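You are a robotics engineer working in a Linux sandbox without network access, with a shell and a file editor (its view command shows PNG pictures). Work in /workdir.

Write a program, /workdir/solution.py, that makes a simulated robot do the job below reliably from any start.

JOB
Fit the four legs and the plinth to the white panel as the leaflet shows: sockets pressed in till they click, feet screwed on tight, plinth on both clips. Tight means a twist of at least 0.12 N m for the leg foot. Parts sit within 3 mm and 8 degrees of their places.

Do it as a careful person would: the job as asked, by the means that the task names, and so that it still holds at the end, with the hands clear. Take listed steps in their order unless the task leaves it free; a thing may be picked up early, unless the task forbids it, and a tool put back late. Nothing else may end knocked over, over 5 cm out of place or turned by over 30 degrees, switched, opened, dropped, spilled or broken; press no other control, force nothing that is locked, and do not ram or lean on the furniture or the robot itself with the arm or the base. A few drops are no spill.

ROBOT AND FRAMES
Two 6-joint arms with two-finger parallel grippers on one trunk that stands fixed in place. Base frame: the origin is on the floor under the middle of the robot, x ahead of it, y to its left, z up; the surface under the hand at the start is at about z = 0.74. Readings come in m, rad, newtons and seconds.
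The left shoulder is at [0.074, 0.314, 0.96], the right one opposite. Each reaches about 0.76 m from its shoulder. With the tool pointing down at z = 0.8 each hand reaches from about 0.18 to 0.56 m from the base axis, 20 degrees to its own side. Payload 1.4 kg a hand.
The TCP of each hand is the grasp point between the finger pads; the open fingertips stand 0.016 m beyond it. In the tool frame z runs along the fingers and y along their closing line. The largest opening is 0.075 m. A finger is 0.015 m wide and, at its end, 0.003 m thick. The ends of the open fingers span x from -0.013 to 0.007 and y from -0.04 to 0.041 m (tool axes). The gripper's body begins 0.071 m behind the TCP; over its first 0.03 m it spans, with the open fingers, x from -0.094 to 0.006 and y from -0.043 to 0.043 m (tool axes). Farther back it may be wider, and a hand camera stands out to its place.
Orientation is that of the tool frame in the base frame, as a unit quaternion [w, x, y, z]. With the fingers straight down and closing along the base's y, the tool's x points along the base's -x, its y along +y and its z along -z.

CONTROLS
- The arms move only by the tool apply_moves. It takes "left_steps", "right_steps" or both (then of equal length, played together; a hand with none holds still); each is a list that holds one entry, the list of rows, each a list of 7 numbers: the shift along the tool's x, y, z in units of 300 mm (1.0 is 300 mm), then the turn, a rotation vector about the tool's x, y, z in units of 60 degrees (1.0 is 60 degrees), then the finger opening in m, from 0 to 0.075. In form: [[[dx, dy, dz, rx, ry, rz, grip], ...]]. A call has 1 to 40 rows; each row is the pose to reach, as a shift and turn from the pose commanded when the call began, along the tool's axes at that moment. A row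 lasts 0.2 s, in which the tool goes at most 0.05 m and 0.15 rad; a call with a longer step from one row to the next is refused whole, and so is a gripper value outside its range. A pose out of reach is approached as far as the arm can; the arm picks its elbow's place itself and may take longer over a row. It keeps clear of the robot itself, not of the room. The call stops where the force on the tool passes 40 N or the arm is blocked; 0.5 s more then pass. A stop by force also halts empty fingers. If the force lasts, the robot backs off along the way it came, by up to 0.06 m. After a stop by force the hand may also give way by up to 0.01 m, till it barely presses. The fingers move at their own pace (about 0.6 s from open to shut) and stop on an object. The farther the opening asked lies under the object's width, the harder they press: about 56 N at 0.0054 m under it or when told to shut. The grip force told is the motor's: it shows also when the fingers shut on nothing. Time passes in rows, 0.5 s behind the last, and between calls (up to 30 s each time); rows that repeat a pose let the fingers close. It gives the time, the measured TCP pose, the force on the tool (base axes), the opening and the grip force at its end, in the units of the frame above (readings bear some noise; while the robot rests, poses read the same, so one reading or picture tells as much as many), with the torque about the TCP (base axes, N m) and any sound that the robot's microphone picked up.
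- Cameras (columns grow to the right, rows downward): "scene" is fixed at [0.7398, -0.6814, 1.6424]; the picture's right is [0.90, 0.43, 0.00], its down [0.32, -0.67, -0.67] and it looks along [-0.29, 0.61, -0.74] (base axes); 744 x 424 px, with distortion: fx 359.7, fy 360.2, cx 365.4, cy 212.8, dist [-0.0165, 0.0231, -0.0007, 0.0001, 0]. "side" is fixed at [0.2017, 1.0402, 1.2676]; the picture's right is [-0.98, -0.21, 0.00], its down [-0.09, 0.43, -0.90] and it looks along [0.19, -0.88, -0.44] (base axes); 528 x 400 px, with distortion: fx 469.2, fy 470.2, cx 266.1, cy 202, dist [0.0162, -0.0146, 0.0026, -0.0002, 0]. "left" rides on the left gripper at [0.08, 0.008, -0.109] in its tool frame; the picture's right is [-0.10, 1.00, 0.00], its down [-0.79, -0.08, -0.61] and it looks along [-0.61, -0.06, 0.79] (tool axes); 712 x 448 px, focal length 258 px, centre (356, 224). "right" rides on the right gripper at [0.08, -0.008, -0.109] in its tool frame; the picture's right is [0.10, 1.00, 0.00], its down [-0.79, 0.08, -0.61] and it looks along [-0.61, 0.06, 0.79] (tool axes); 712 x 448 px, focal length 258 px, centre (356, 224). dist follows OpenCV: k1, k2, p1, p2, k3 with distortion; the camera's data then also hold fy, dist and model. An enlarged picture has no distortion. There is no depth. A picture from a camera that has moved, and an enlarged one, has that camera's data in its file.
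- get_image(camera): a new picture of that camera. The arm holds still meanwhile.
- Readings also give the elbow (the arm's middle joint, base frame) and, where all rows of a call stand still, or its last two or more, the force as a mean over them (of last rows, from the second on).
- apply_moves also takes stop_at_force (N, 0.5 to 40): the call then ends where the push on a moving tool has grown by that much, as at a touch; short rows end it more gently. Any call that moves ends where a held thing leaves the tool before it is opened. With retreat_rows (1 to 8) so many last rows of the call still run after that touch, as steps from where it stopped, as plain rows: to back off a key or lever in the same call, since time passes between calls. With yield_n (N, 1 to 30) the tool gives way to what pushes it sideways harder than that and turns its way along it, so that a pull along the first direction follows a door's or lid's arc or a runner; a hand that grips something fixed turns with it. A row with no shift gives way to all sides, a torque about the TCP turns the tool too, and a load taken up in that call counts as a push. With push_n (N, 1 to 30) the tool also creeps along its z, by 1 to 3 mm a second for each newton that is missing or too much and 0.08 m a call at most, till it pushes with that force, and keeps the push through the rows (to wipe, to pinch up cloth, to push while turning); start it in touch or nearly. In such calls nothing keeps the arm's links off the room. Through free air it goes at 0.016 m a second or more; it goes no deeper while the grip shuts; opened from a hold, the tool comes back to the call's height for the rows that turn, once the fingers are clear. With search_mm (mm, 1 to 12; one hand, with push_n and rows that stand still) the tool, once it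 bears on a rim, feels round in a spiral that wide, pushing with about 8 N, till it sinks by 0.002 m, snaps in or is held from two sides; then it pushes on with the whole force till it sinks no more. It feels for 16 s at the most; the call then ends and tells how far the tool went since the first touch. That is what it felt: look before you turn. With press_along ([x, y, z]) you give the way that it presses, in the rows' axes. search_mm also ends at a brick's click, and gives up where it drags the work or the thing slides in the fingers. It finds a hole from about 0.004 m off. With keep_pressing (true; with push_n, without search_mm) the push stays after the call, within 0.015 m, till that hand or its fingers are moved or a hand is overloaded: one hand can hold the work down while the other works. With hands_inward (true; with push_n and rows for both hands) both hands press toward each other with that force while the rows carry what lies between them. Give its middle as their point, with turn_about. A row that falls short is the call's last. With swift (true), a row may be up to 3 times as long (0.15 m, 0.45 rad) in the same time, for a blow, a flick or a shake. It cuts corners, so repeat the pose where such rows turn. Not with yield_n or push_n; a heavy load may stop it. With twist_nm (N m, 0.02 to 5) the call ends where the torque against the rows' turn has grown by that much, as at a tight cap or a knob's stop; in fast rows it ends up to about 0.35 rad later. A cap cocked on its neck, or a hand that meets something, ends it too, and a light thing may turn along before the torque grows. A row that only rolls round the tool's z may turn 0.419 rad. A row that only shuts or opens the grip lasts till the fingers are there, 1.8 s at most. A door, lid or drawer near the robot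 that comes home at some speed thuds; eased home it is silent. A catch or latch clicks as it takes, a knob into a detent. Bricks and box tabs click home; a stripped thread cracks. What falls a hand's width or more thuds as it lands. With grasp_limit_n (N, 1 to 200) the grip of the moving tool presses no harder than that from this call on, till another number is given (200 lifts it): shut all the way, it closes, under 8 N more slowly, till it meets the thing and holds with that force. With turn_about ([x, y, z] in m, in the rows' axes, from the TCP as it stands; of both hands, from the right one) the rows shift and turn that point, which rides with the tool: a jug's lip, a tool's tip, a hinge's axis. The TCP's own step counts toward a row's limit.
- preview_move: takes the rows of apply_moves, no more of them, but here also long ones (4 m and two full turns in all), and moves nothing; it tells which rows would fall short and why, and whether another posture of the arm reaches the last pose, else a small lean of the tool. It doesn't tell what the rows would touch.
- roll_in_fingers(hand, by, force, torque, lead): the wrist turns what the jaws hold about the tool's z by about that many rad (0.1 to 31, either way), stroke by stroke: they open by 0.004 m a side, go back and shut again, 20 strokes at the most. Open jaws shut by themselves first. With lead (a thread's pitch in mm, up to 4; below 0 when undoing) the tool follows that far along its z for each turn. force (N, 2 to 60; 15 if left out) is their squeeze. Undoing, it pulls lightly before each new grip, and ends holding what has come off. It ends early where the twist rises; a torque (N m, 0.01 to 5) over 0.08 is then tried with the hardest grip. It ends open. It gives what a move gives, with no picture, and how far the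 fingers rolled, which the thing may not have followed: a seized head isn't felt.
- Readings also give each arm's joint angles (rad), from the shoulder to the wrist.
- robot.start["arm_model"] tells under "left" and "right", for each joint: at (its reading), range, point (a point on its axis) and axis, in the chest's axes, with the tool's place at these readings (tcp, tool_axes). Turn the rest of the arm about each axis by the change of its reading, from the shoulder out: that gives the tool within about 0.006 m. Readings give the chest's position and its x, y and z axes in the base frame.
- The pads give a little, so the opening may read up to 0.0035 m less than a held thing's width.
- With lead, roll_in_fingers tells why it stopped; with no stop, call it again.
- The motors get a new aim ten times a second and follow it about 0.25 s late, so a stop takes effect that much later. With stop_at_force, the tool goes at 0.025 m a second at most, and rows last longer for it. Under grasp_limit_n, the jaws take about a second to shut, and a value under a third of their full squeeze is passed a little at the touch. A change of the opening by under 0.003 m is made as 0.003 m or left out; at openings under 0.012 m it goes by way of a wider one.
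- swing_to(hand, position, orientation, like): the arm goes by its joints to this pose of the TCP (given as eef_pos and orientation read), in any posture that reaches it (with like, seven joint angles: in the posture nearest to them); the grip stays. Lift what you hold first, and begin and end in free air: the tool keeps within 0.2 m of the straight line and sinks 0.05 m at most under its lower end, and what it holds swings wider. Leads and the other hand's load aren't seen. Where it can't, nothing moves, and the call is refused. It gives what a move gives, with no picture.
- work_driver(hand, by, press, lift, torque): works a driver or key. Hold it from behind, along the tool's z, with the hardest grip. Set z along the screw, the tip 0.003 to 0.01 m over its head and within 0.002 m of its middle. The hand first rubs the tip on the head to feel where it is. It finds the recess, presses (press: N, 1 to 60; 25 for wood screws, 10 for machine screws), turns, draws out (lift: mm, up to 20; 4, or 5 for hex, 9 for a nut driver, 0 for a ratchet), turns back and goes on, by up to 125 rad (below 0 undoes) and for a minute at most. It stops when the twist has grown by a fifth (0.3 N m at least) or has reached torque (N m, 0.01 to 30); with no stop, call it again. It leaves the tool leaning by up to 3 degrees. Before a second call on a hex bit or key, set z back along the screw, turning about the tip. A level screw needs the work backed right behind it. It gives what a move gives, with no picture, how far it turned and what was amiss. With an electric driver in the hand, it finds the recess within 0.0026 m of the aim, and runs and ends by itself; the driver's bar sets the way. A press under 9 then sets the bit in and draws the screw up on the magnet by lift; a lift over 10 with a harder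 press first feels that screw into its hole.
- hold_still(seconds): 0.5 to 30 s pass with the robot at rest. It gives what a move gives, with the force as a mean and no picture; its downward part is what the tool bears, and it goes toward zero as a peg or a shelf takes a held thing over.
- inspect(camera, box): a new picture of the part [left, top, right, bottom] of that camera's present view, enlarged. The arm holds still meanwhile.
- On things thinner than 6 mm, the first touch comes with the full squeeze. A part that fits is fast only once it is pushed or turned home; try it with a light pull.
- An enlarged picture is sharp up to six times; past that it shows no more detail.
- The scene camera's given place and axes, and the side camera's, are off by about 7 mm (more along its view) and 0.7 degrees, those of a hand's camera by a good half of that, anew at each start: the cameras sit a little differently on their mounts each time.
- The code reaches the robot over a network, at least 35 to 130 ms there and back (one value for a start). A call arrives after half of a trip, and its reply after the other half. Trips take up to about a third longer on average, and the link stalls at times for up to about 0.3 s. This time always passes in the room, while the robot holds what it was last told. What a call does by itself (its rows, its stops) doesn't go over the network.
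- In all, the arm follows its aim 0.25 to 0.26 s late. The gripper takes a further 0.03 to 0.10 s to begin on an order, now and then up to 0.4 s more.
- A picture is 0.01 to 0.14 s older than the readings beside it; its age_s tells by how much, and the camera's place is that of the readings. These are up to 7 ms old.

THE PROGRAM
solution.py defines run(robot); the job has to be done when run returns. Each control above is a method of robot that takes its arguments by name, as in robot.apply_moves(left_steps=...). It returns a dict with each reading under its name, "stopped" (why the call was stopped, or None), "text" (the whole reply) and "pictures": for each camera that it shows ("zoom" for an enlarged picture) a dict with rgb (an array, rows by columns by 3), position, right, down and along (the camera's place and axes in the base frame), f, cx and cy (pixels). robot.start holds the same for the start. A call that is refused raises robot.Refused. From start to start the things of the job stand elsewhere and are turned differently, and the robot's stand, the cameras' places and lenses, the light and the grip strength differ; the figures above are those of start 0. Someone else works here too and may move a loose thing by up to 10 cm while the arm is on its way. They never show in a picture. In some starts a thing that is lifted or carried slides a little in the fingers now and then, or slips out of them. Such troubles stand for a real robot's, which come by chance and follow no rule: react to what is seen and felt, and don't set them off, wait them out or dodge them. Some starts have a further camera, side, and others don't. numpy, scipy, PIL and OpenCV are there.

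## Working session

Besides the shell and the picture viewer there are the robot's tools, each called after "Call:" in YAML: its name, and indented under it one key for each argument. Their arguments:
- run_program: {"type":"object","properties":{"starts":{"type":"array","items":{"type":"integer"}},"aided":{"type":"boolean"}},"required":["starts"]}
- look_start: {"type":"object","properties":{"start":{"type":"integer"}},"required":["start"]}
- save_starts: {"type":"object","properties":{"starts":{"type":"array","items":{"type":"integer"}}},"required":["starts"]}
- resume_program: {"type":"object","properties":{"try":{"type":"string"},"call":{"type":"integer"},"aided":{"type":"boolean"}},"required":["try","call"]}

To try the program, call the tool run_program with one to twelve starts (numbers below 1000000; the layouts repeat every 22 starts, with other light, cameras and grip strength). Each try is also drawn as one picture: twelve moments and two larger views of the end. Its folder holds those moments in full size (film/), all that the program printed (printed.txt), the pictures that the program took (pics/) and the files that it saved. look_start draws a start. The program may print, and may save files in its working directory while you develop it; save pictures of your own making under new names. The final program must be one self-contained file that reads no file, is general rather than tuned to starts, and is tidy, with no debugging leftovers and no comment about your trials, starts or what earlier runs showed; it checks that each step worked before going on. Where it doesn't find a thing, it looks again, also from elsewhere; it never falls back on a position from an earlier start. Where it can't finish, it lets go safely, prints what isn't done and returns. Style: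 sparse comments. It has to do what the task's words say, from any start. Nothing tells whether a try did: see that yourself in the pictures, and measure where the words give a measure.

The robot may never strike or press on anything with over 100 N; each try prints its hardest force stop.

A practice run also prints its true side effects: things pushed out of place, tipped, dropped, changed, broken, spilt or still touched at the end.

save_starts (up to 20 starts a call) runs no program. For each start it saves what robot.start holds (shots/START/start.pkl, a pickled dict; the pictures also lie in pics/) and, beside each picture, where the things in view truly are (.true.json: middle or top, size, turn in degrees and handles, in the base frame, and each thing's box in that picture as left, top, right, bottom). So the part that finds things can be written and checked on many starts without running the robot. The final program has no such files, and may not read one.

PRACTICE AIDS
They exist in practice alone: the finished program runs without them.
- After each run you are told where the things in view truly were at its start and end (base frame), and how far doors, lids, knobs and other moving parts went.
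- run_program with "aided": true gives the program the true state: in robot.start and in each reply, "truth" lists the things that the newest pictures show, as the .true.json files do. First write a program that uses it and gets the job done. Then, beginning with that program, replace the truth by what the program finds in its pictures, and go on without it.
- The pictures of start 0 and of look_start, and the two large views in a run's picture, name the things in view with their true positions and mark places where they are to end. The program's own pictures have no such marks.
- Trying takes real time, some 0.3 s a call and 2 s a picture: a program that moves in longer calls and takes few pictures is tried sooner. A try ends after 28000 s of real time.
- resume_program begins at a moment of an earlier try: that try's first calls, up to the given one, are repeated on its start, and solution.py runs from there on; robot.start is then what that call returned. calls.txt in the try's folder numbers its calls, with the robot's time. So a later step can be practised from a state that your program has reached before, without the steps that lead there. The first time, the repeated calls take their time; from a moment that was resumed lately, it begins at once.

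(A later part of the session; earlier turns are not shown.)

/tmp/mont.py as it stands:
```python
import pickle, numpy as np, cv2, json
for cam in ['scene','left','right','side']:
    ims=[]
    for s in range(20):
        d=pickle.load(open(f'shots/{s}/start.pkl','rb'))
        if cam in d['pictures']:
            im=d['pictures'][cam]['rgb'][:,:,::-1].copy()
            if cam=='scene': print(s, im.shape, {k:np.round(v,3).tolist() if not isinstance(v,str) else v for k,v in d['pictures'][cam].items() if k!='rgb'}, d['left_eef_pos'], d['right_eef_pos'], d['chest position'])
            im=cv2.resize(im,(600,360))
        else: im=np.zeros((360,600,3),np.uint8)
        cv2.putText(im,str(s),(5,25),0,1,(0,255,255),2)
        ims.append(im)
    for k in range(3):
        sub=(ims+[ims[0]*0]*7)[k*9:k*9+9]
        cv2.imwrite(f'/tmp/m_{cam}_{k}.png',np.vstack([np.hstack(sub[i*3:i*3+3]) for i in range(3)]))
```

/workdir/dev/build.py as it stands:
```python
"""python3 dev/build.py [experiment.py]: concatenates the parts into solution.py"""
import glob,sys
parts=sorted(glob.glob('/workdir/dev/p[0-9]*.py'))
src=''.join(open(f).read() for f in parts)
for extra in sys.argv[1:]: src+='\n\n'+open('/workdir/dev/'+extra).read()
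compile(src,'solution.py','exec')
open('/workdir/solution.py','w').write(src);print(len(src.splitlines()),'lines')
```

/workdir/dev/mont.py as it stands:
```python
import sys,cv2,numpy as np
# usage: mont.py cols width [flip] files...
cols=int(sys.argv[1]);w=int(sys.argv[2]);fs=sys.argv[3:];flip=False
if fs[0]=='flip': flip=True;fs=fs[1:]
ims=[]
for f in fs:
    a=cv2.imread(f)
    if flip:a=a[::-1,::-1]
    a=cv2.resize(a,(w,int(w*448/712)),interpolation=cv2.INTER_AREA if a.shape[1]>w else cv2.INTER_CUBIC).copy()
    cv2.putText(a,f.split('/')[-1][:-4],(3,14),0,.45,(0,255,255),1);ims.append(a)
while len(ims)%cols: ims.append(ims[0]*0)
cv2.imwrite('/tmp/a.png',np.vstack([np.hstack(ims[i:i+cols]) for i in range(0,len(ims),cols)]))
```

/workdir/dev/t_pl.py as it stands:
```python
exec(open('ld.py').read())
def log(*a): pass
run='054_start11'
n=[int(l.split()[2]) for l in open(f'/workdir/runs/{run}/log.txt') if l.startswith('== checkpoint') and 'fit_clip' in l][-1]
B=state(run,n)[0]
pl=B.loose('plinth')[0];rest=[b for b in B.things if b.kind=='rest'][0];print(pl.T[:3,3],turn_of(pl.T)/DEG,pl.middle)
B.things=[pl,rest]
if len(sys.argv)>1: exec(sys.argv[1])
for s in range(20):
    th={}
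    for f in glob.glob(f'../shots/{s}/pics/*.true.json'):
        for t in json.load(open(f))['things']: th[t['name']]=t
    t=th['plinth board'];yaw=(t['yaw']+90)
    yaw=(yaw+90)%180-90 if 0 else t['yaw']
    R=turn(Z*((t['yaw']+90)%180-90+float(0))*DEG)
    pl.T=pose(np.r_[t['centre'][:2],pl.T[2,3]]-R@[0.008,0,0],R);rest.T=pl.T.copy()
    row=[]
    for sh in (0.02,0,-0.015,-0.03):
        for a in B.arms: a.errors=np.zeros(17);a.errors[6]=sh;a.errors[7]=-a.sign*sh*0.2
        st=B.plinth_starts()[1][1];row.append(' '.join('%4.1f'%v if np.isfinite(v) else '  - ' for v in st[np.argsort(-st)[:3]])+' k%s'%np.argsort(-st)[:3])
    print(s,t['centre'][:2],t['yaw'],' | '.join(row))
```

```bash
cd /workdir/dev; sed -i "s/R=turn(Z\*((t\['yaw'\]+90)%180-90+float(0))\*DEG)/R=turn(Z*(t['yaw']+90)*DEG)/" t_pl.py; python3 t_pl.py | cut -c1-150 | awk 'NR>1' | sed 's/k\[/[/g'
```

```text
0 [0.483, -0.346] 176.0  3.1  2.8  2.7 [1 2 3] |  3.1  2.9  2.7 [1 2 3] |  3.1  2.9  2.7 [1 2 3] |  3.1  2.9  2.7 [1 2 3]
1 [0.51, -0.488] 167.0  3.0  2.8  2.6 [1 2 3] |  3.0  2.8  2.7 [1 2 3] |  3.0  2.8  2.7 [1 2 3] |  2.8  2.7  2.6 [2 3 4]
2 [0.455, -0.43] -172.0  2.9  2.6  2.5 [1 2 3] |  2.9  2.6  2.5 [1 2 3] |  2.9  2.7  2.5 [1 2 3] |  3.0  2.7  2.5 [1 2 3]
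3 [0.495, -0.309] 175.0  3.1  2.8  2.7 [1 2 3] |  3.1  2.8  2.7 [1 2 3] |  3.1  2.8  2.7 [1 2 3] |  3.1  2.8  2.7 [1 2 3]
4 [0.415, -0.456] -180.0  2.9  2.6  2.5 [1 2 3] |  3.0  2.7  2.5 [1 2 3] |  3.0  2.7  2.5 [1 2 3] |  3.0  2.7  2.5 [1 2 3]
5 [0.569, -0.392] 177.0  3.0  2.8  2.7 [1 2 3] |  2.8  2.7  2.7 [2 1 3] |  2.8  2.7  2.6 [2 3 4] |  2.8  2.7  2.6 [2 3 4]
6 [0.486, -0.499] 165.0  3.0  2.8  2.6 [1 2 3] |  3.0  2.8  2.6 [1 2 3] |  3.0  2.8  2.7 [1 2 3] |  2.9  2.8  2.7 [1 2 3]
7 [0.441, -0.384] 178.0  3.0  2.8  2.6 [1 2 3] |  3.0  2.8  2.6 [1 2 3] |  3.0  2.8  2.6 [1 2 3] |  3.0  2.8  2.7 [1 2 3]
8 [0.502, -0.448] -179.0  3.0  2.7  2.5 [1 2 3] |  3.0  2.7  2.5 [1 2 3] |  3.0  2.7  2.6 [1 2 3] |  2.7  2.7  2.6 [1 2 3]
9 [0.521, -0.52] 171.0  3.0  2.7  2.6 [1 2 3] |  2.7  2.7  2.6 [2 1 3] |  2.7  2.6  2.5 [2 3 4] |  2.7  2.6  2.5 [2 3 4]
10 [0.486, -0.448] -177.0  3.0  2.7  2.5 [1 2 3] |  3.0  2.7  2.5 [1 2 3] |  3.0  2.7  2.5 [1 2 3] |  3.0  2.7  2.5 [1 2 3]
11 [0.496, -0.395] -177.0  3.0  2.7  2.6 [1 2 3] |  3.0  2.7  2.6 [1 2 3] |  3.0  2.7  2.6 [1 2 3] |  3.0  2.8  2.6 [1 2 3]
12 [0.434, -0.375] 176.0  3.0  2.8  2.7 [1 2 3] |  3.1  2.8  2.7 [1 2 3] |  3.1  2.8  2.7 [1 2 3] |  3.1  2.8  2.7 [1 2 3]
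13 [0.439, -0.395] -162.0  2.9  2.6  2.4 [1 2 3] |  2.9  2.6  2.4 [1 2 3] |  2.9  2.6  2.4 [1 2 3] |  2.9  2.6  2.4 [1 2 3]
14 [0.543, -0.483] -160.0  2.5  2.3  2.2 [2 3 4] |  2.5  2.3  2.2 [2 3 4] |  2.5  2.4  2.2 [2 3 4] |  2.4  2.2  2.1 [3 4 5]
15 [0.442, -0.525] -169.0  2.8  2.5  2.3 [1 2 3] |  2.9  2.5  2.3 [1 2 3] |  2.9  2.5  2.3 [1 2 3] |  2.8  2.5  2.4 [1 2 3]
16 [0.46, -0.351] 173.0  3.1  2.9  2.7 [1 2 3] |  3.1  2.9  2.8 [1 2 3] |  3.1  2.9  2.7 [1 2 3] |  3.1  2.9  2.7 [1 2 3]
17 [0.587, -0.332] -155.0  2.6  2.5  2.3 [2 3 4] |  2.6  2.5  2.3 [2 3 4] |  2.6  2.5  2.3 [2 3 4] |  2.5  2.4  2.2 [3 4 5]
18 [0.541, -0.424] 177.0  3.0  2.8  2.6 [1 2 3] |  3.0  2.8  2.6 [1 2 3] |  2.8  2.6  2.5 [2 3 4] |  2.8  2.6  2.5 [2 3 4]
19 [0.482, -0.495] 175.0  3.0  2.7  2.5 [1 2 3] |  3.0  2.7  2.5 [1 2 3] |  3.0  2.7  2.6 [1 2 3] |  2.9  2.7  2.6 [1 2 3]
```

```bash
cd /workdir; python3 dev/build.py h.py; tail -5 solution.py; python3 -c "import ast;ast.parse(open('solution.py').read())"
```

```text
2553 lines
def snapshot(job):
    r=job.arms[0].robot;_n[0]+=1;ims=[]
    for cam in ('scene','left','right'):
        ims.append(cv2.resize(np.asarray(r.get_image(camera=cam)['pictures'][cam]['rgb'])[:,:,::-1],(712,424)))
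    cv2.imwrite('v%03d_fault.jpg'%_n[0],np.hstack(ims));checkpoint(job,r,'fault')
```

Call:
run_program:
  starts: [15,18,16,4]

```text
start 15: the program ran to its end; ended at 2609 s after 1720 calls; force stops 0; side effects: none; picture: runs/055_start15/film.png
truly, at the start (base frame, m): leg tube middle [0.264, 0.275, 0.803], turned 68.0 degrees; leg tube middle [0.454, 0.407, 0.803], turned 25.0 degrees; leg tube middle [0.522, 0.29, 0.803], turned -163.0 degrees; leg tube middle [0.543, 0.231, 0.803], turned 166.0 degrees; plinth clip middle [0.278, 0.367, 0.748], turned 146.0 degrees; plinth clip middle [0.519, 0.105, 0.748], turned -25.0 degrees; plinth board middle [0.442, -0.525, 0.82], turned -169.0 degrees; leg socket middle [0.286, 0.189, 0.767], turned -92.0 degrees; leg socket middle [0.446, 0.304, 0.76], turned -97.0 degrees; leg socket middle [0.374, 0.186, 0.767], turned -92.0 degrees; leg socket middle [0.54, 0.435, 0.76], turned 45.0 degrees; leg foot middle [0.588, -0.325, 0.762], turned -69.0 degrees; leg foot middle [0.574, -0.407, 0.762], turned -102.0 degrees; leg foot middle [0.295, -0.434, 0.762], turned -163.0 degrees; leg foot middle [0.27, -0.306, 0.762], turned -116.0 degrees; foot block middle [0.415, -0.365, 0.752], turned -90.0 degrees
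truly, at the end (base frame, m): leg tube middle [0.427, -0.216, 0.825], turned -81.0 degrees; leg tube middle [0.45, -0.017, 0.825], turned -127.0 degrees; leg tube middle [0.269, -0.197, 0.825], turned 72.0 degrees; leg tube middle [0.291, 0.001, 0.825], turned 22.0 degrees; plinth clip middle [0.456, -0.017, 0.796], turned -97.0 degrees; plinth clip middle [0.434, -0.217, 0.796], turned -98.0 degrees; plinth board middle [0.478, -0.121, 0.83], turned -96.0 degrees; leg socket middle [0.427, -0.216, 0.767], turned -138.0 degrees; leg socket middle [0.268, -0.197, 0.768], turned -153.0 degrees; leg socket middle [0.45, -0.017, 0.767], turned -128.0 degrees; leg socket middle [0.291, 0.001, 0.768], turned 8.0 degrees; leg foot middle [0.45, -0.017, 0.886], turned -125.0 degrees; leg foot middle [0.427, -0.216, 0.886], turned -160.0 degrees; leg foot middle [0.269, -0.197, 0.886], turned 174.0 degrees; leg foot middle [0.291, 0.001, 0.886], turned -119.0 degrees; foot block middle [0.415, -0.366, 0.752], turned -90.0 degrees
fit clip (far left leg): the fingers missed the clip
fit clip (far left leg): the left arm was stopped: fell short
fit plinth: the clip is not where it was
fit plinth: the clip is not where it was
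fit plinth: a part slipped out of the fingers
All steps are done.

start 18: the program ran to its end; ended at 2164 s after 1374 calls; force stops 1, the hardest at 40 N; side effects: none; picture: runs/055_start18/film.png
truly, at the start (base frame, m): leg tube middle [0.347, 0.449, 0.803], turned -87.0 degrees; leg tube middle [0.388, 0.54, 0.803], turned 12.0 degrees; leg tube middle [0.612, 0.362, 0.803], turned -7.0 degrees; leg tube middle [0.552, 0.325, 0.803], turned 90.0 degrees; plinth clip middle [0.54, 0.414, 0.748], turned -140.0 degrees; plinth clip middle [0.643, 0.434, 0.748], turned 3.0 degrees; plinth board middle [0.541, -0.424, 0.82], turned 177.0 degrees; leg socket middle [0.297, 0.316, 0.761], turned -78.0 degrees; leg socket middle [0.449, 0.212, 0.767], turned -12.0 degrees; leg socket middle [0.565, 0.226, 0.76], turned 123.0 degrees; leg socket middle [0.457, 0.407, 0.76], turned 77.0 degrees; leg foot middle [0.435, -0.229, 0.768], turned -84.0 degrees; leg foot middle [0.726, -0.22, 0.762], turned 37.0 degrees; leg foot middle [0.327, -0.287, 0.762], turned 138.0 degrees; leg foot middle [0.532, -0.307, 0.768], turned -84.0 degrees; end unit floor middle [0.46, 0.0, 0.749], turned -90.0 degrees
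truly, at the end (base frame, m): leg tube middle [0.507, 0.089, 0.825], turned 131.0 degrees; leg tube middle [0.477, -0.108, 0.825], turned -155.0 degrees; leg tube middle [0.349, 0.112, 0.825], turned -150.0 degrees; leg tube middle [0.32, -0.085, 0.825], turned -48.0 degrees; plinth clip middle [0.514, 0.088, 0.796], turned -99.0 degrees; plinth clip middle [0.484, -0.11, 0.796], turned -99.0 degrees; plinth board middle [0.53, -0.016, 0.83], turned -99.0 degrees; leg socket middle [0.349, 0.113, 0.768], turned 163.0 degrees; leg socket middle [0.32, -0.085, 0.768], turned -62.0 degrees; leg socket middle [0.478, -0.108, 0.767], turned 85.0 degrees; leg socket middle [0.507, 0.09, 0.767], turned 27.0 degrees; leg foot middle [0.477, -0.108, 0.886], turned -163.0 degrees; leg foot middle [0.349, 0.112, 0.886], turned -16.0 degrees; leg foot middle [0.507, 0.089, 0.886], turned 96.0 degrees; leg foot middle [0.319, -0.085, 0.886], turned -142.0 degrees; socket block middle [0.407, 0.257, 0.749], turned -92.0 degrees
All steps are done.

start 16: the program ran to its end; ended at 904 s after 742 calls; force stops 0; side effects: none; picture: runs/055_start16/film.png
truly, at the start (base frame, m): leg tube middle [0.583, 0.26, 0.803], turned 27.0 degrees; leg tube middle [0.589, 0.452, 0.803], turned -88.0 degrees; leg tube middle [0.566, 0.528, 0.803], turned -40.0 degrees; leg tube middle [0.375, 0.538, 0.803], turned -135.0 degrees; plinth clip middle [0.477, 0.367, 0.748], turned -94.0 degrees; plinth clip middle [0.289, 0.556, 0.748], turned 61.0 degrees; plinth board middle [0.46, -0.351, 0.82], turned 173.0 degrees; leg socket middle [0.306, 0.364, 0.767], turned -90.0 degrees; leg socket middle [0.561, 0.363, 0.76], turned 152.0 degrees; leg socket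 middle [0.447, 0.45, 0.76], turned -72.0 degrees; leg socket middle [0.244, 0.276, 0.76], turned -13.0 degrees; leg foot middle [0.614, -0.009, 0.762], turned 128.0 degrees; leg foot middle [0.269, -0.19, 0.762], turned 76.0 degrees; leg foot middle [0.373, -0.455, 0.762], turned 111.0 degrees; leg foot middle [0.6, -0.216, 0.762], turned 154.0 degrees; plinth rest middle [0.459, -0.355, 0.757], turned -97.0 degrees
truly, at the end (base frame, m): leg tube middle [0.475, -0.05, 0.826], turned -2.0 degrees; leg tube middle [0.314, -0.05, 0.825], turned -157.0 degrees; leg tube middle [0.314, 0.15, 0.825], turned -90.0 degrees; leg tube middle [0.476, 0.151, 0.826], turned -124.0 degrees; plinth clip middle [0.481, -0.05, 0.797], turned -91.0 degrees; plinth clip middle [0.482, 0.151, 0.797], turned -92.0 degrees; plinth board middle [0.46, -0.351, 0.82], turned 173.0 degrees; leg socket middle [0.474, 0.15, 0.768], turned -117.0 degrees; leg socket middle [0.474, -0.05, 0.768], turned 112.0 degrees; leg socket middle [0.314, -0.05, 0.768], turned -120.0 degrees; leg socket middle [0.314, 0.15, 0.768], turned -33.0 degrees; leg foot middle [0.614, -0.009, 0.762], turned 128.0 degrees; leg foot middle [0.269, -0.19, 0.762], turned 76.0 degrees; leg foot middle [0.373, -0.455, 0.762], turned 111.0 degrees; leg foot middle [0.6, -0.216, 0.762], turned 154.0 degrees; socket block middle [0.35, 0.321, 0.749], turned -90.0 degrees
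fit socket (far left leg): the fingers missed the socket
fit clip (far left leg): the clip doesn't go in
fit clip (far left leg): the clip can't be brought there as it is held
fit clip (far left leg): the clip can't be brought there as it is held
fit clip (far left leg): the clip can't be brought there as it is held
fit clip (far left leg): the clip can't be brought there as it is held
fit clip (far left leg): the clip can't be brought there as it is held
fit clip (far left leg): the clip can't be brought there as it is held
clearing the hands: the clip can't be brought there as it is held
Not done: fit clip (far left leg), fit foot (far right leg), fit foot (far left leg), fit foot (near right leg), fit foot (near left leg), tighten (far right leg), tighten (far left leg), tighten (near right leg), tighten (near left leg), fit plinth

start 4: the program ran to its end; ended at 2076 s after 1264 calls; force stops 0; side effects: none; picture: runs/055_start4/film.png
truly, at the start (base frame, m): leg tube middle [0.306, 0.46, 0.803], turned -144.0 degrees; leg tube middle [0.573, 0.162, 0.803], turned 27.0 degrees; leg tube middle [0.368, 0.37, 0.803], turned 178.0 degrees; leg tube middle [0.569, 0.236, 0.803], turned 177.0 degrees; plinth clip middle [0.494, 0.242, 0.748], turned -36.0 degrees; plinth clip middle [0.489, 0.155, 0.748], turned -66.0 degrees; plinth board middle [0.415, -0.456, 0.82], turned -180.0 degrees; leg socket middle [0.388, 0.501, 0.76], turned -120.0 degrees; leg socket middle [0.253, 0.174, 0.761], turned -133.0 degrees; leg socket middle [0.482, 0.465, 0.76], turned 120.0 degrees; leg socket middle [0.5, 0.337, 0.76], turned 108.0 degrees; leg foot middle [0.274, -0.326, 0.762], turned 29.0 degrees; leg foot middle [0.323, -0.578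, 0.762], turned -94.0 degrees; leg foot middle [0.595, -0.378, 0.762], turned 102.0 degrees; leg foot middle [0.648, -0.177, 0.762], turned 48.0 degrees; plinth rest middle [0.415, -0.46, 0.757], turned -90.0 degrees
truly, at the end (base frame, m): leg tube middle [0.264, -0.135, 0.825], turned 53.0 degrees; leg tube middle [0.422, -0.16, 0.825], turned -114.0 degrees; leg tube middle [0.454, 0.037, 0.825], turned 39.0 degrees; leg tube middle [0.297, 0.062, 0.825], turned 53.0 degrees; plinth clip middle [0.461, 0.036, 0.796], turned -99.0 degrees; plinth clip middle [0.429, -0.162, 0.796], turned -99.0 degrees; plinth board middle [0.478, -0.068, 0.83], turned -99.0 degrees; leg socket middle [0.265, -0.135, 0.768], turned -175.0 degrees; leg socket middle [0.297, 0.063, 0.767], turned 93.0 degrees; leg socket middle [0.455, 0.037, 0.767], turned 62.0 degrees; leg socket middle [0.423, -0.16, 0.767], turned 42.0 degrees; leg foot middle [0.297, 0.062, 0.886], turned 65.0 degrees; leg foot middle [0.264, -0.135, 0.886], turned -100.0 degrees; leg foot middle [0.422, -0.16, 0.886], turned 27.0 degrees; leg foot middle [0.454, 0.037, 0.886], turned -19.0 degrees; plinth rest middle [0.415, -0.459, 0.757], turned -90.0 degrees
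fit socket (near left leg): the right arm was stopped: fell short
All steps are done.
```

```bash
cd /workdir; cat dev/chk.py; dev/L 055_start16 | grep -v "anchor\|^  \[v\|correct\|swing_to\|checkpoint" | awk '/##### fit_clip \(65, 100\)/{f=1} f' | cut -c1-200 | head -120
```

```text
"""dev/chk.py 'truth line at the end' : geometry check"""
import re,sys,numpy as np
def check(t):
    it=[(m[0].strip(),np.array([float(v) for v in m[1].split(',')]),float(m[2])) for m in re.findall(r'([a-z ]+) middle \[([^\]]+)\], turned ([-\d.]+)',t)]
    g=lambda n:[(p,y) for k,p,y in it if k==n]
    (p,yaw),=g('plinth board');a=np.radians(yaw+90);fw=np.array([np.cos(a),np.sin(a),0])
    s=sorted([p for p,_ in g('leg socket')],key=lambda p:p@fw);far=(s[2]+s[3])/2;fw=far-(s[0]+s[1])/2;fw/=np.linalg.norm(fw);sd=np.cross([0,0,1],fw)
    print('plinth dx %.1f dy %.1f z %.3f yaw %.1f'%((p-far)@fw*1e3-39.3,(p-far)@sd*1e3,p[2],yaw+90-np.degrees(np.arctan2(fw[1],fw[0]))),'clips',[(round(y-yaw),p[2]) for p,y in g('plinth clip')],'feet',[p[2] for p,_ in g('leg foot')])
for l in sys.stdin:
    if l.strip(): check(l)
##### fit_clip (65, 100) t603 t611
plan clip value 3.10 left [0.2873 0.5549 0.748 ] lean 1 tilt 20 None
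relook clip 0.96 120 [ -1.1   0.6  -0.3 -16.  -18.2 -17.6]
grasp miss [-1.3 -0.6 -1.6 -3.4  5.1  1.1] open 0.074
  width 0.0397 0.042
hold 0.52/48 0.53/49 [-0.4 -0.   2.   2.  -6.6  8.8]
hold 0.44/35 0.57/47 [ -4.5   5.2   5.4  48.7  34.7 -23. ]
seat tube 0.89 183 [ 0.4 -2.  -0.2 -1.1  0.7  0. ]
seat tube 0.80 106 [-0.1  1.1  0.1 -2.6 -0.3  0. ]
  poke [-5.3 -0.1  5.7]
  drag [-3.4 -2.   5.1] [ 6.9 -1.8  6. ]
  drag [-1.  -1.8  5. ] [ 1.4 -0.1  3.9]
  drag [ 0.8 -1.8  5.1] [ 6.7 -0.8  7.1]
  drag [ 3.9 -1.7  5.1] [ 5.5 -1.4  7.5]
  drag [ 7.1 -1.6  5.8] [ 7.6 -2.2  8.4]
  drag [ 9.3 -1.6  5.8] [ 3.1 -0.1  6.6]
  drag [10.4 -1.5  5.8] [ 7.  -2.1  7.1]
  drag [11.3 -1.5  5.8] [ 7.3 -2.7  6.3]
  drag [14.5 -1.7  5.6] [ 0.3 -0.9  4.4]
  poke [-4.   0.5  6. ]
  drag [-1.7  0.4  5.4] [ 5.5 -0.9  4.1]
  drag [1.5 0.5 5.4] [ 3.7 -1.3  5.1]
  drag [3.1 0.3 5.4] [ 8.4 -2.   7.1]
  drag [6.2 0.4 5.3] [-0.7 -0.3  5.4]
  drag [7.6 0.4 5.8] [ 3.1 -0.7  5.9]
  drag [10.1  0.5  6. ] [ 5.1 -1.7  7.3]
  drag [11.   0.5  6.3] [10.6 -3.1  7.3]
  drag [12.6  0.6  6.2] [-0.6  0.9  5.4]
  drag [14.2  0.5  6.5] [10.7 -2.4  8.8]
  poke [-5.9 -3.9  5.4]
  drag [-1.5 -3.8  5.4] [ 7.8 -2.4  4.1]
  drag [ 1.5 -3.5  5.2] [ 7.5 -1.7  6.2]
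  drag [ 4.  -3.5  5.3] [ 8.  -1.5  7.9]
  drag [ 6.2 -3.6  5.1] [ 5.9 -1.7  7.6]
  drag [ 8.3 -3.5  5.2] [ 6.2 -1.2  7.9]
  drag [10.5 -3.6  4.7] [ 4.  -0.5  6.8]
  drag [11.4 -3.5  5.1] [ 8.5 -2.7  7.3]
  drag [20.7 -3.2 -0.7] [ 3.6 -0.4  3.7]
hold 0.57/57 0.57/57 [-0.3  0.2  0.3 -5.5  1.8 10.9]
seat tube 0.91 179 [ -2.9  -0.3  -0.1  -7.2 -19.5   0.1]
seat tube 0.79 100 [0.6 0.8 0.5 5.5 1.6 0.1]
  poke [-6.1 -0.8  5.9]
  drag [-5.  -1.2  4.7] [-2.7  1.6  5.5]
  drag [-1.8 -1.1  4.9] [-4.1  1.3  5. ]
  drag [ 1.1 -2.3  5. ] [-3.1  0.4  5.2]
  drag [ 3.6 -2.4  5.7] [ 9.8 -3.2  8. ]
  drag [ 7.1 -2.2  6. ] [11.  -3.5  8.1]
  drag [ 8.7 -2.2  5.7] [ 7.7 -1.1  6.2]
  drag [ 9.9 -2.2  5.9] [ 8.  -1.5  7.7]
  drag [11.  -2.1  5.8] [ 7.4 -1.5  7.7]
  drag [14.4 -2.   6.1] [-3.4 -0.5  6.1]
  poke [-3.3  0.2  6.3]
  drag [-1.3  0.3  5.9] [ 5.4 -1.5  3.3]
  drag [ 3.7 -0.2  6. ] [ 1.8 -0.3  1.9]
  drag [ 9.  -0.4  7.2] [ 8.7 -2.9  3.5]
  drag [11.  -0.7  6.4] [ 6.5 -2.1  6.6]
  drag [12.7 -0.6  6.5] [ 8.6 -1.6  7.9]
  drag [14.3 -0.6  6.2] [ 2.4 -0.1  6. ]
  drag [14.5 -0.6  6.3] [ 7.3 -2.   7.9]
  drag [15.5 -0.7  6.2] [ 5.4 -0.5  6.6]
  drag [16.8 -1.   6.4] [ 8.4 -2.5  6.4]
  poke [-9.3 -0.7  5.8]
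  drag [-7.6 -1.   5.1] [ 6.9 -2.2  7.6]
  drag [-4.8 -1.3  5.1] [ 7.8 -3.2  7.4]
  drag [-1.8 -1.5  5. ] [ 4.9 -1.4  6.8]
  drag [ 2.8 -1.4  6. ] [ 9.9 -2.6  6.2]
  drag [ 6.2 -1.4  5.7] [ 6.7 -2.4  7.4]
  drag [ 7.5 -1.4  5.9] [ 7.9 -1.9  7.6]
  drag [ 8.3 -1.4  5.8] [ 7.1 -1.8  6.8]
  drag [ 9.7 -1.4  5.8] [ 7.9 -2.3  8. ]
  drag [12.7 -1.4  5.8] [ 8.3 -2.9  7.7]
hold 0.57/59 0.62/64 [  0.1   0.3   0.4  14.7 -17.5  30.1]
seat tube 0.93 189 [ 0.2  0.2 -0.3 -5.8 -1.  -0.1]
seat tube 0.79 99 [-0.4 -0.2  0.3 -0.   1.4 -0. ]
  poke [-8.1  3.   6.7]
  drag [-7.3  2.4  6.4] [ 5.8 -2.2  7.2]
  drag [-5.8  2.2  5.7] [ 5.5 -1.4  7.5]
  drag [-2.2  2.3  6.2] [ 8.7 -2.7  8.3]
  drag [3.1 2.5 6.7] [ 5.6 -1.1  6.4]
  drag [10.9  1.6  8.2] [ 8.4 -2.8  4.3]
  drag [11.7  1.7  7.7] [ 8.3 -3.4  7.9]
  drag [12.2  1.7  7.9] [ 7.6 -1.9  7.1]
  drag [13.3  1.6  7.8] [ 7.  -2.7  7.3]
  drag [13.6  1.6  8.1] [ 6.8 -2.4  5.9]
  poke [-5.8 -3.2  6.5]
  drag [-3.1 -6.1  5.4] [ 6.2 -1.7  6. ]
  drag [ 3.  -5.3  6.5] [ 8.6 -0.6  4.9]
  drag [12.4 -5.   4.6] [ 9.4 -1.6  1.7]
  drag [16.2 -4.8 -1.3] [ 2.1 -0.3  0.1]
  drag [17.3 -4.6 -2.3] [ 8.7 -2.4  2.7]
  poke [-5.5  2.1  6.5]
  drag [-5.8  1.9  5.7] [ 4.1 -2.   6. ]
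  drag [-4.1  1.9  5.8] [ 8.2 -2.   7.5]
  drag [-2.1  1.7  5.8] [1.9 1.  5.9]
  drag [2.5 1.9 6.1] [ 5.6 -1.   7.1]
  drag [10.   1.   8.3] [ 9.9 -3.3  5.4]
  drag [11.3  1.1  7.6] [0.5 0.4 4. ]
  drag [11.5  1.1  7.7] [ 9.4 -2.5  7.7]
  drag [12.5  1.1  7.6] [ 5.2 -1.4  6.5]
  drag [14.   1.2  7.7] [-0.7 -0.6  4.6]
  poke [-5.7 -2.5  6.7]
  drag [-4.1 -5.2  5.5] [ 6.5 -1.7  7.6]
  drag [ 0.2 -4.3  5.7] [ 6.1 -1.   5.1]
  drag [ 8.3 -3.8  6.5] [ 7.8 -1.5  3.9]
  drag [15.  -3.4  0. ] [ 6.  -1.4  2.7]
  drag [17.2 -3.2 -1.6] [ 5.2 -1.1  3. ]
  drag [17.4 -3.1 -2.1] [ 1.7 -0.1  5.5]
  drag [17.4 -3.2 -2.1] [ 4.  -1.8  5.4]
  drag [17.7 -3.1 -2.4] [ 4.9 -2.4  7.3]
  drag [18.  -3.1 -2.5] [ 6.1 -2.   6.1]
  poke [-9.   1.4  6.2]
  drag [-8.6  1.4  5.4] [ 6.4 -2.1  7.1]
  drag [-6.9  1.4  5.5] [ 5.5 -1.6  6.2]
  drag [-4.3  1.3  5.5] [ 6.1 -2.3  7.4]
  drag [1.3 0.2 6.8] [ 9.4 -2.8  6.9]
  drag [10.1  0.6  7.8] [-1.6  0.7  1.8]
  drag [11.2  0.6  7.5] [10.3 -3.3  5.1]
  drag [11.5  0.6  7.3] [ 4.1 -0.9  5.6]
  drag [12.1  0.6  7.1] [ 4.8 -2.3  6.6]
  drag [13.3  0.6  7. ] [ 0.  -0.5  5.9]
```

```bash
cd /workdir; dev/L 055_start16 | grep -v "anchor\|correct\|swing_to\|checkpoint\|drag\|poke" | awk '/##### fit_clip \(65, 100\)/{f=1} f' | cut -c1-200 | head -60; ls runs/055_start16/*.jpg | tail -30 | xargs -n1 basename | tr '\n' ' '
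```

```text
##### fit_clip (65, 100) t603 t611
plan clip value 3.10 left [0.2873 0.5549 0.748 ] lean 1 tilt 20 None
relook clip 0.96 120 [ -1.1   0.6  -0.3 -16.  -18.2 -17.6]
  [v059]
grasp miss [-1.3 -0.6 -1.6 -3.4  5.1  1.1] open 0.074
  width 0.0397 0.042
hold 0.52/48 0.53/49 [-0.4 -0.   2.   2.  -6.6  8.8]
  [v060]
hold 0.44/35 0.57/47 [ -4.5   5.2   5.4  48.7  34.7 -23. ]
  [v061]
seat tube 0.89 183 [ 0.4 -2.  -0.2 -1.1  0.7  0. ]
  [v062]
seat tube 0.80 106 [-0.1  1.1  0.1 -2.6 -0.3  0. ]
  [v063]
hold 0.57/57 0.57/57 [-0.3  0.2  0.3 -5.5  1.8 10.9]
  [v064]
seat tube 0.91 179 [ -2.9  -0.3  -0.1  -7.2 -19.5   0.1]
  [v065]
seat tube 0.79 100 [0.6 0.8 0.5 5.5 1.6 0.1]
  [v066]
hold 0.57/59 0.62/64 [  0.1   0.3   0.4  14.7 -17.5  30.1]
  [v067]
seat tube 0.93 189 [ 0.2  0.2 -0.3 -5.8 -1.  -0.1]
  [v068]
seat tube 0.79 99 [-0.4 -0.2  0.3 -0.   1.4 -0. ]
  [v069]
!!!!! the clip doesn't go in
!!!!! the clip can't be brought there as it is held
!!!!! the clip can't be brought there as it is held
!!!!! the clip can't be brought there as it is held
!!!!! the clip can't be brought there as it is held
!!!!! the clip can't be brought there as it is held
!!!!! the clip can't be brought there as it is held
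v047_hold.jpg v048_seat.jpg v049_seat.jpg v050_relook.jpg v051_relook.jpg v052_hold.jpg v053_hold.jpg v054_seat.jpg v055_seat.jpg v056_relook.jpg v057_measure.jpg v058_measure.jpg v059_relook.jpg v060_hold.jpg v061_hold.jpg v062_seat.jpg v063_seat.jpg v064_hold.jpg v065_seat.jpg v066_seat.jpg v067_hold.jpg v068_seat.jpg v069_seat.jpg v070_fault.jpg v071_fault.jpg v072_fault.jpg v073_fault.jpg v074_fault.jpg v075_fault.jpg v076_fault.jpg 
```

```bash
cd /workdir/runs/055_start16; python3 /workdir/dev/mont.py 3 1800 v052_hold.jpg v053_hold.jpg v059_relook.jpg v060_hold.jpg v061_hold.jpg v064_hold.jpg v067_hold.jpg v069_seat.jpg v062_seat.jpg
```

```text
(no output)
```

View /tmp/a.png

```text
read_image /tmp/a.png failed: ret.returncode=1, ret.stderr=b'convert: the picture is 5400x3396 pixels; each side may be at most 4096\n'
```

```bash
cd /workdir/runs/055_start16; cat /workdir/dev/mont.py; python3 /workdir/dev/mont.py 3 620 v052_hold.jpg v053_hold.jpg v059_relook.jpg v060_hold.jpg v061_hold.jpg v064_hold.jpg v067_hold.jpg v069_seat.jpg v062_seat.jpg
```

```text
import sys,cv2,numpy as np
# usage: mont.py cols width [flip] files...
cols=int(sys.argv[1]);w=int(sys.argv[2]);fs=sys.argv[3:];flip=False
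if fs[0]=='flip': flip=True;fs=fs[1:]
ims=[]
for f in fs:
    a=cv2.imread(f)
    if flip:a=a[::-1,::-1]
    a=cv2.resize(a,(w,int(w*448/712)),interpolation=cv2.INTER_AREA if a.shape[1]>w else cv2.INTER_CUBIC).copy()
    cv2.putText(a,f.split('/')[-1][:-4],(3,14),0,.45,(0,255,255),1);ims.append(a)
while len(ims)%cols: ims.append(ims[0]*0)
cv2.imwrite('/tmp/a.png',np.vstack([np.hstack(ims[i:i+cols]) for i in range(0,len(ims),cols)]))
```

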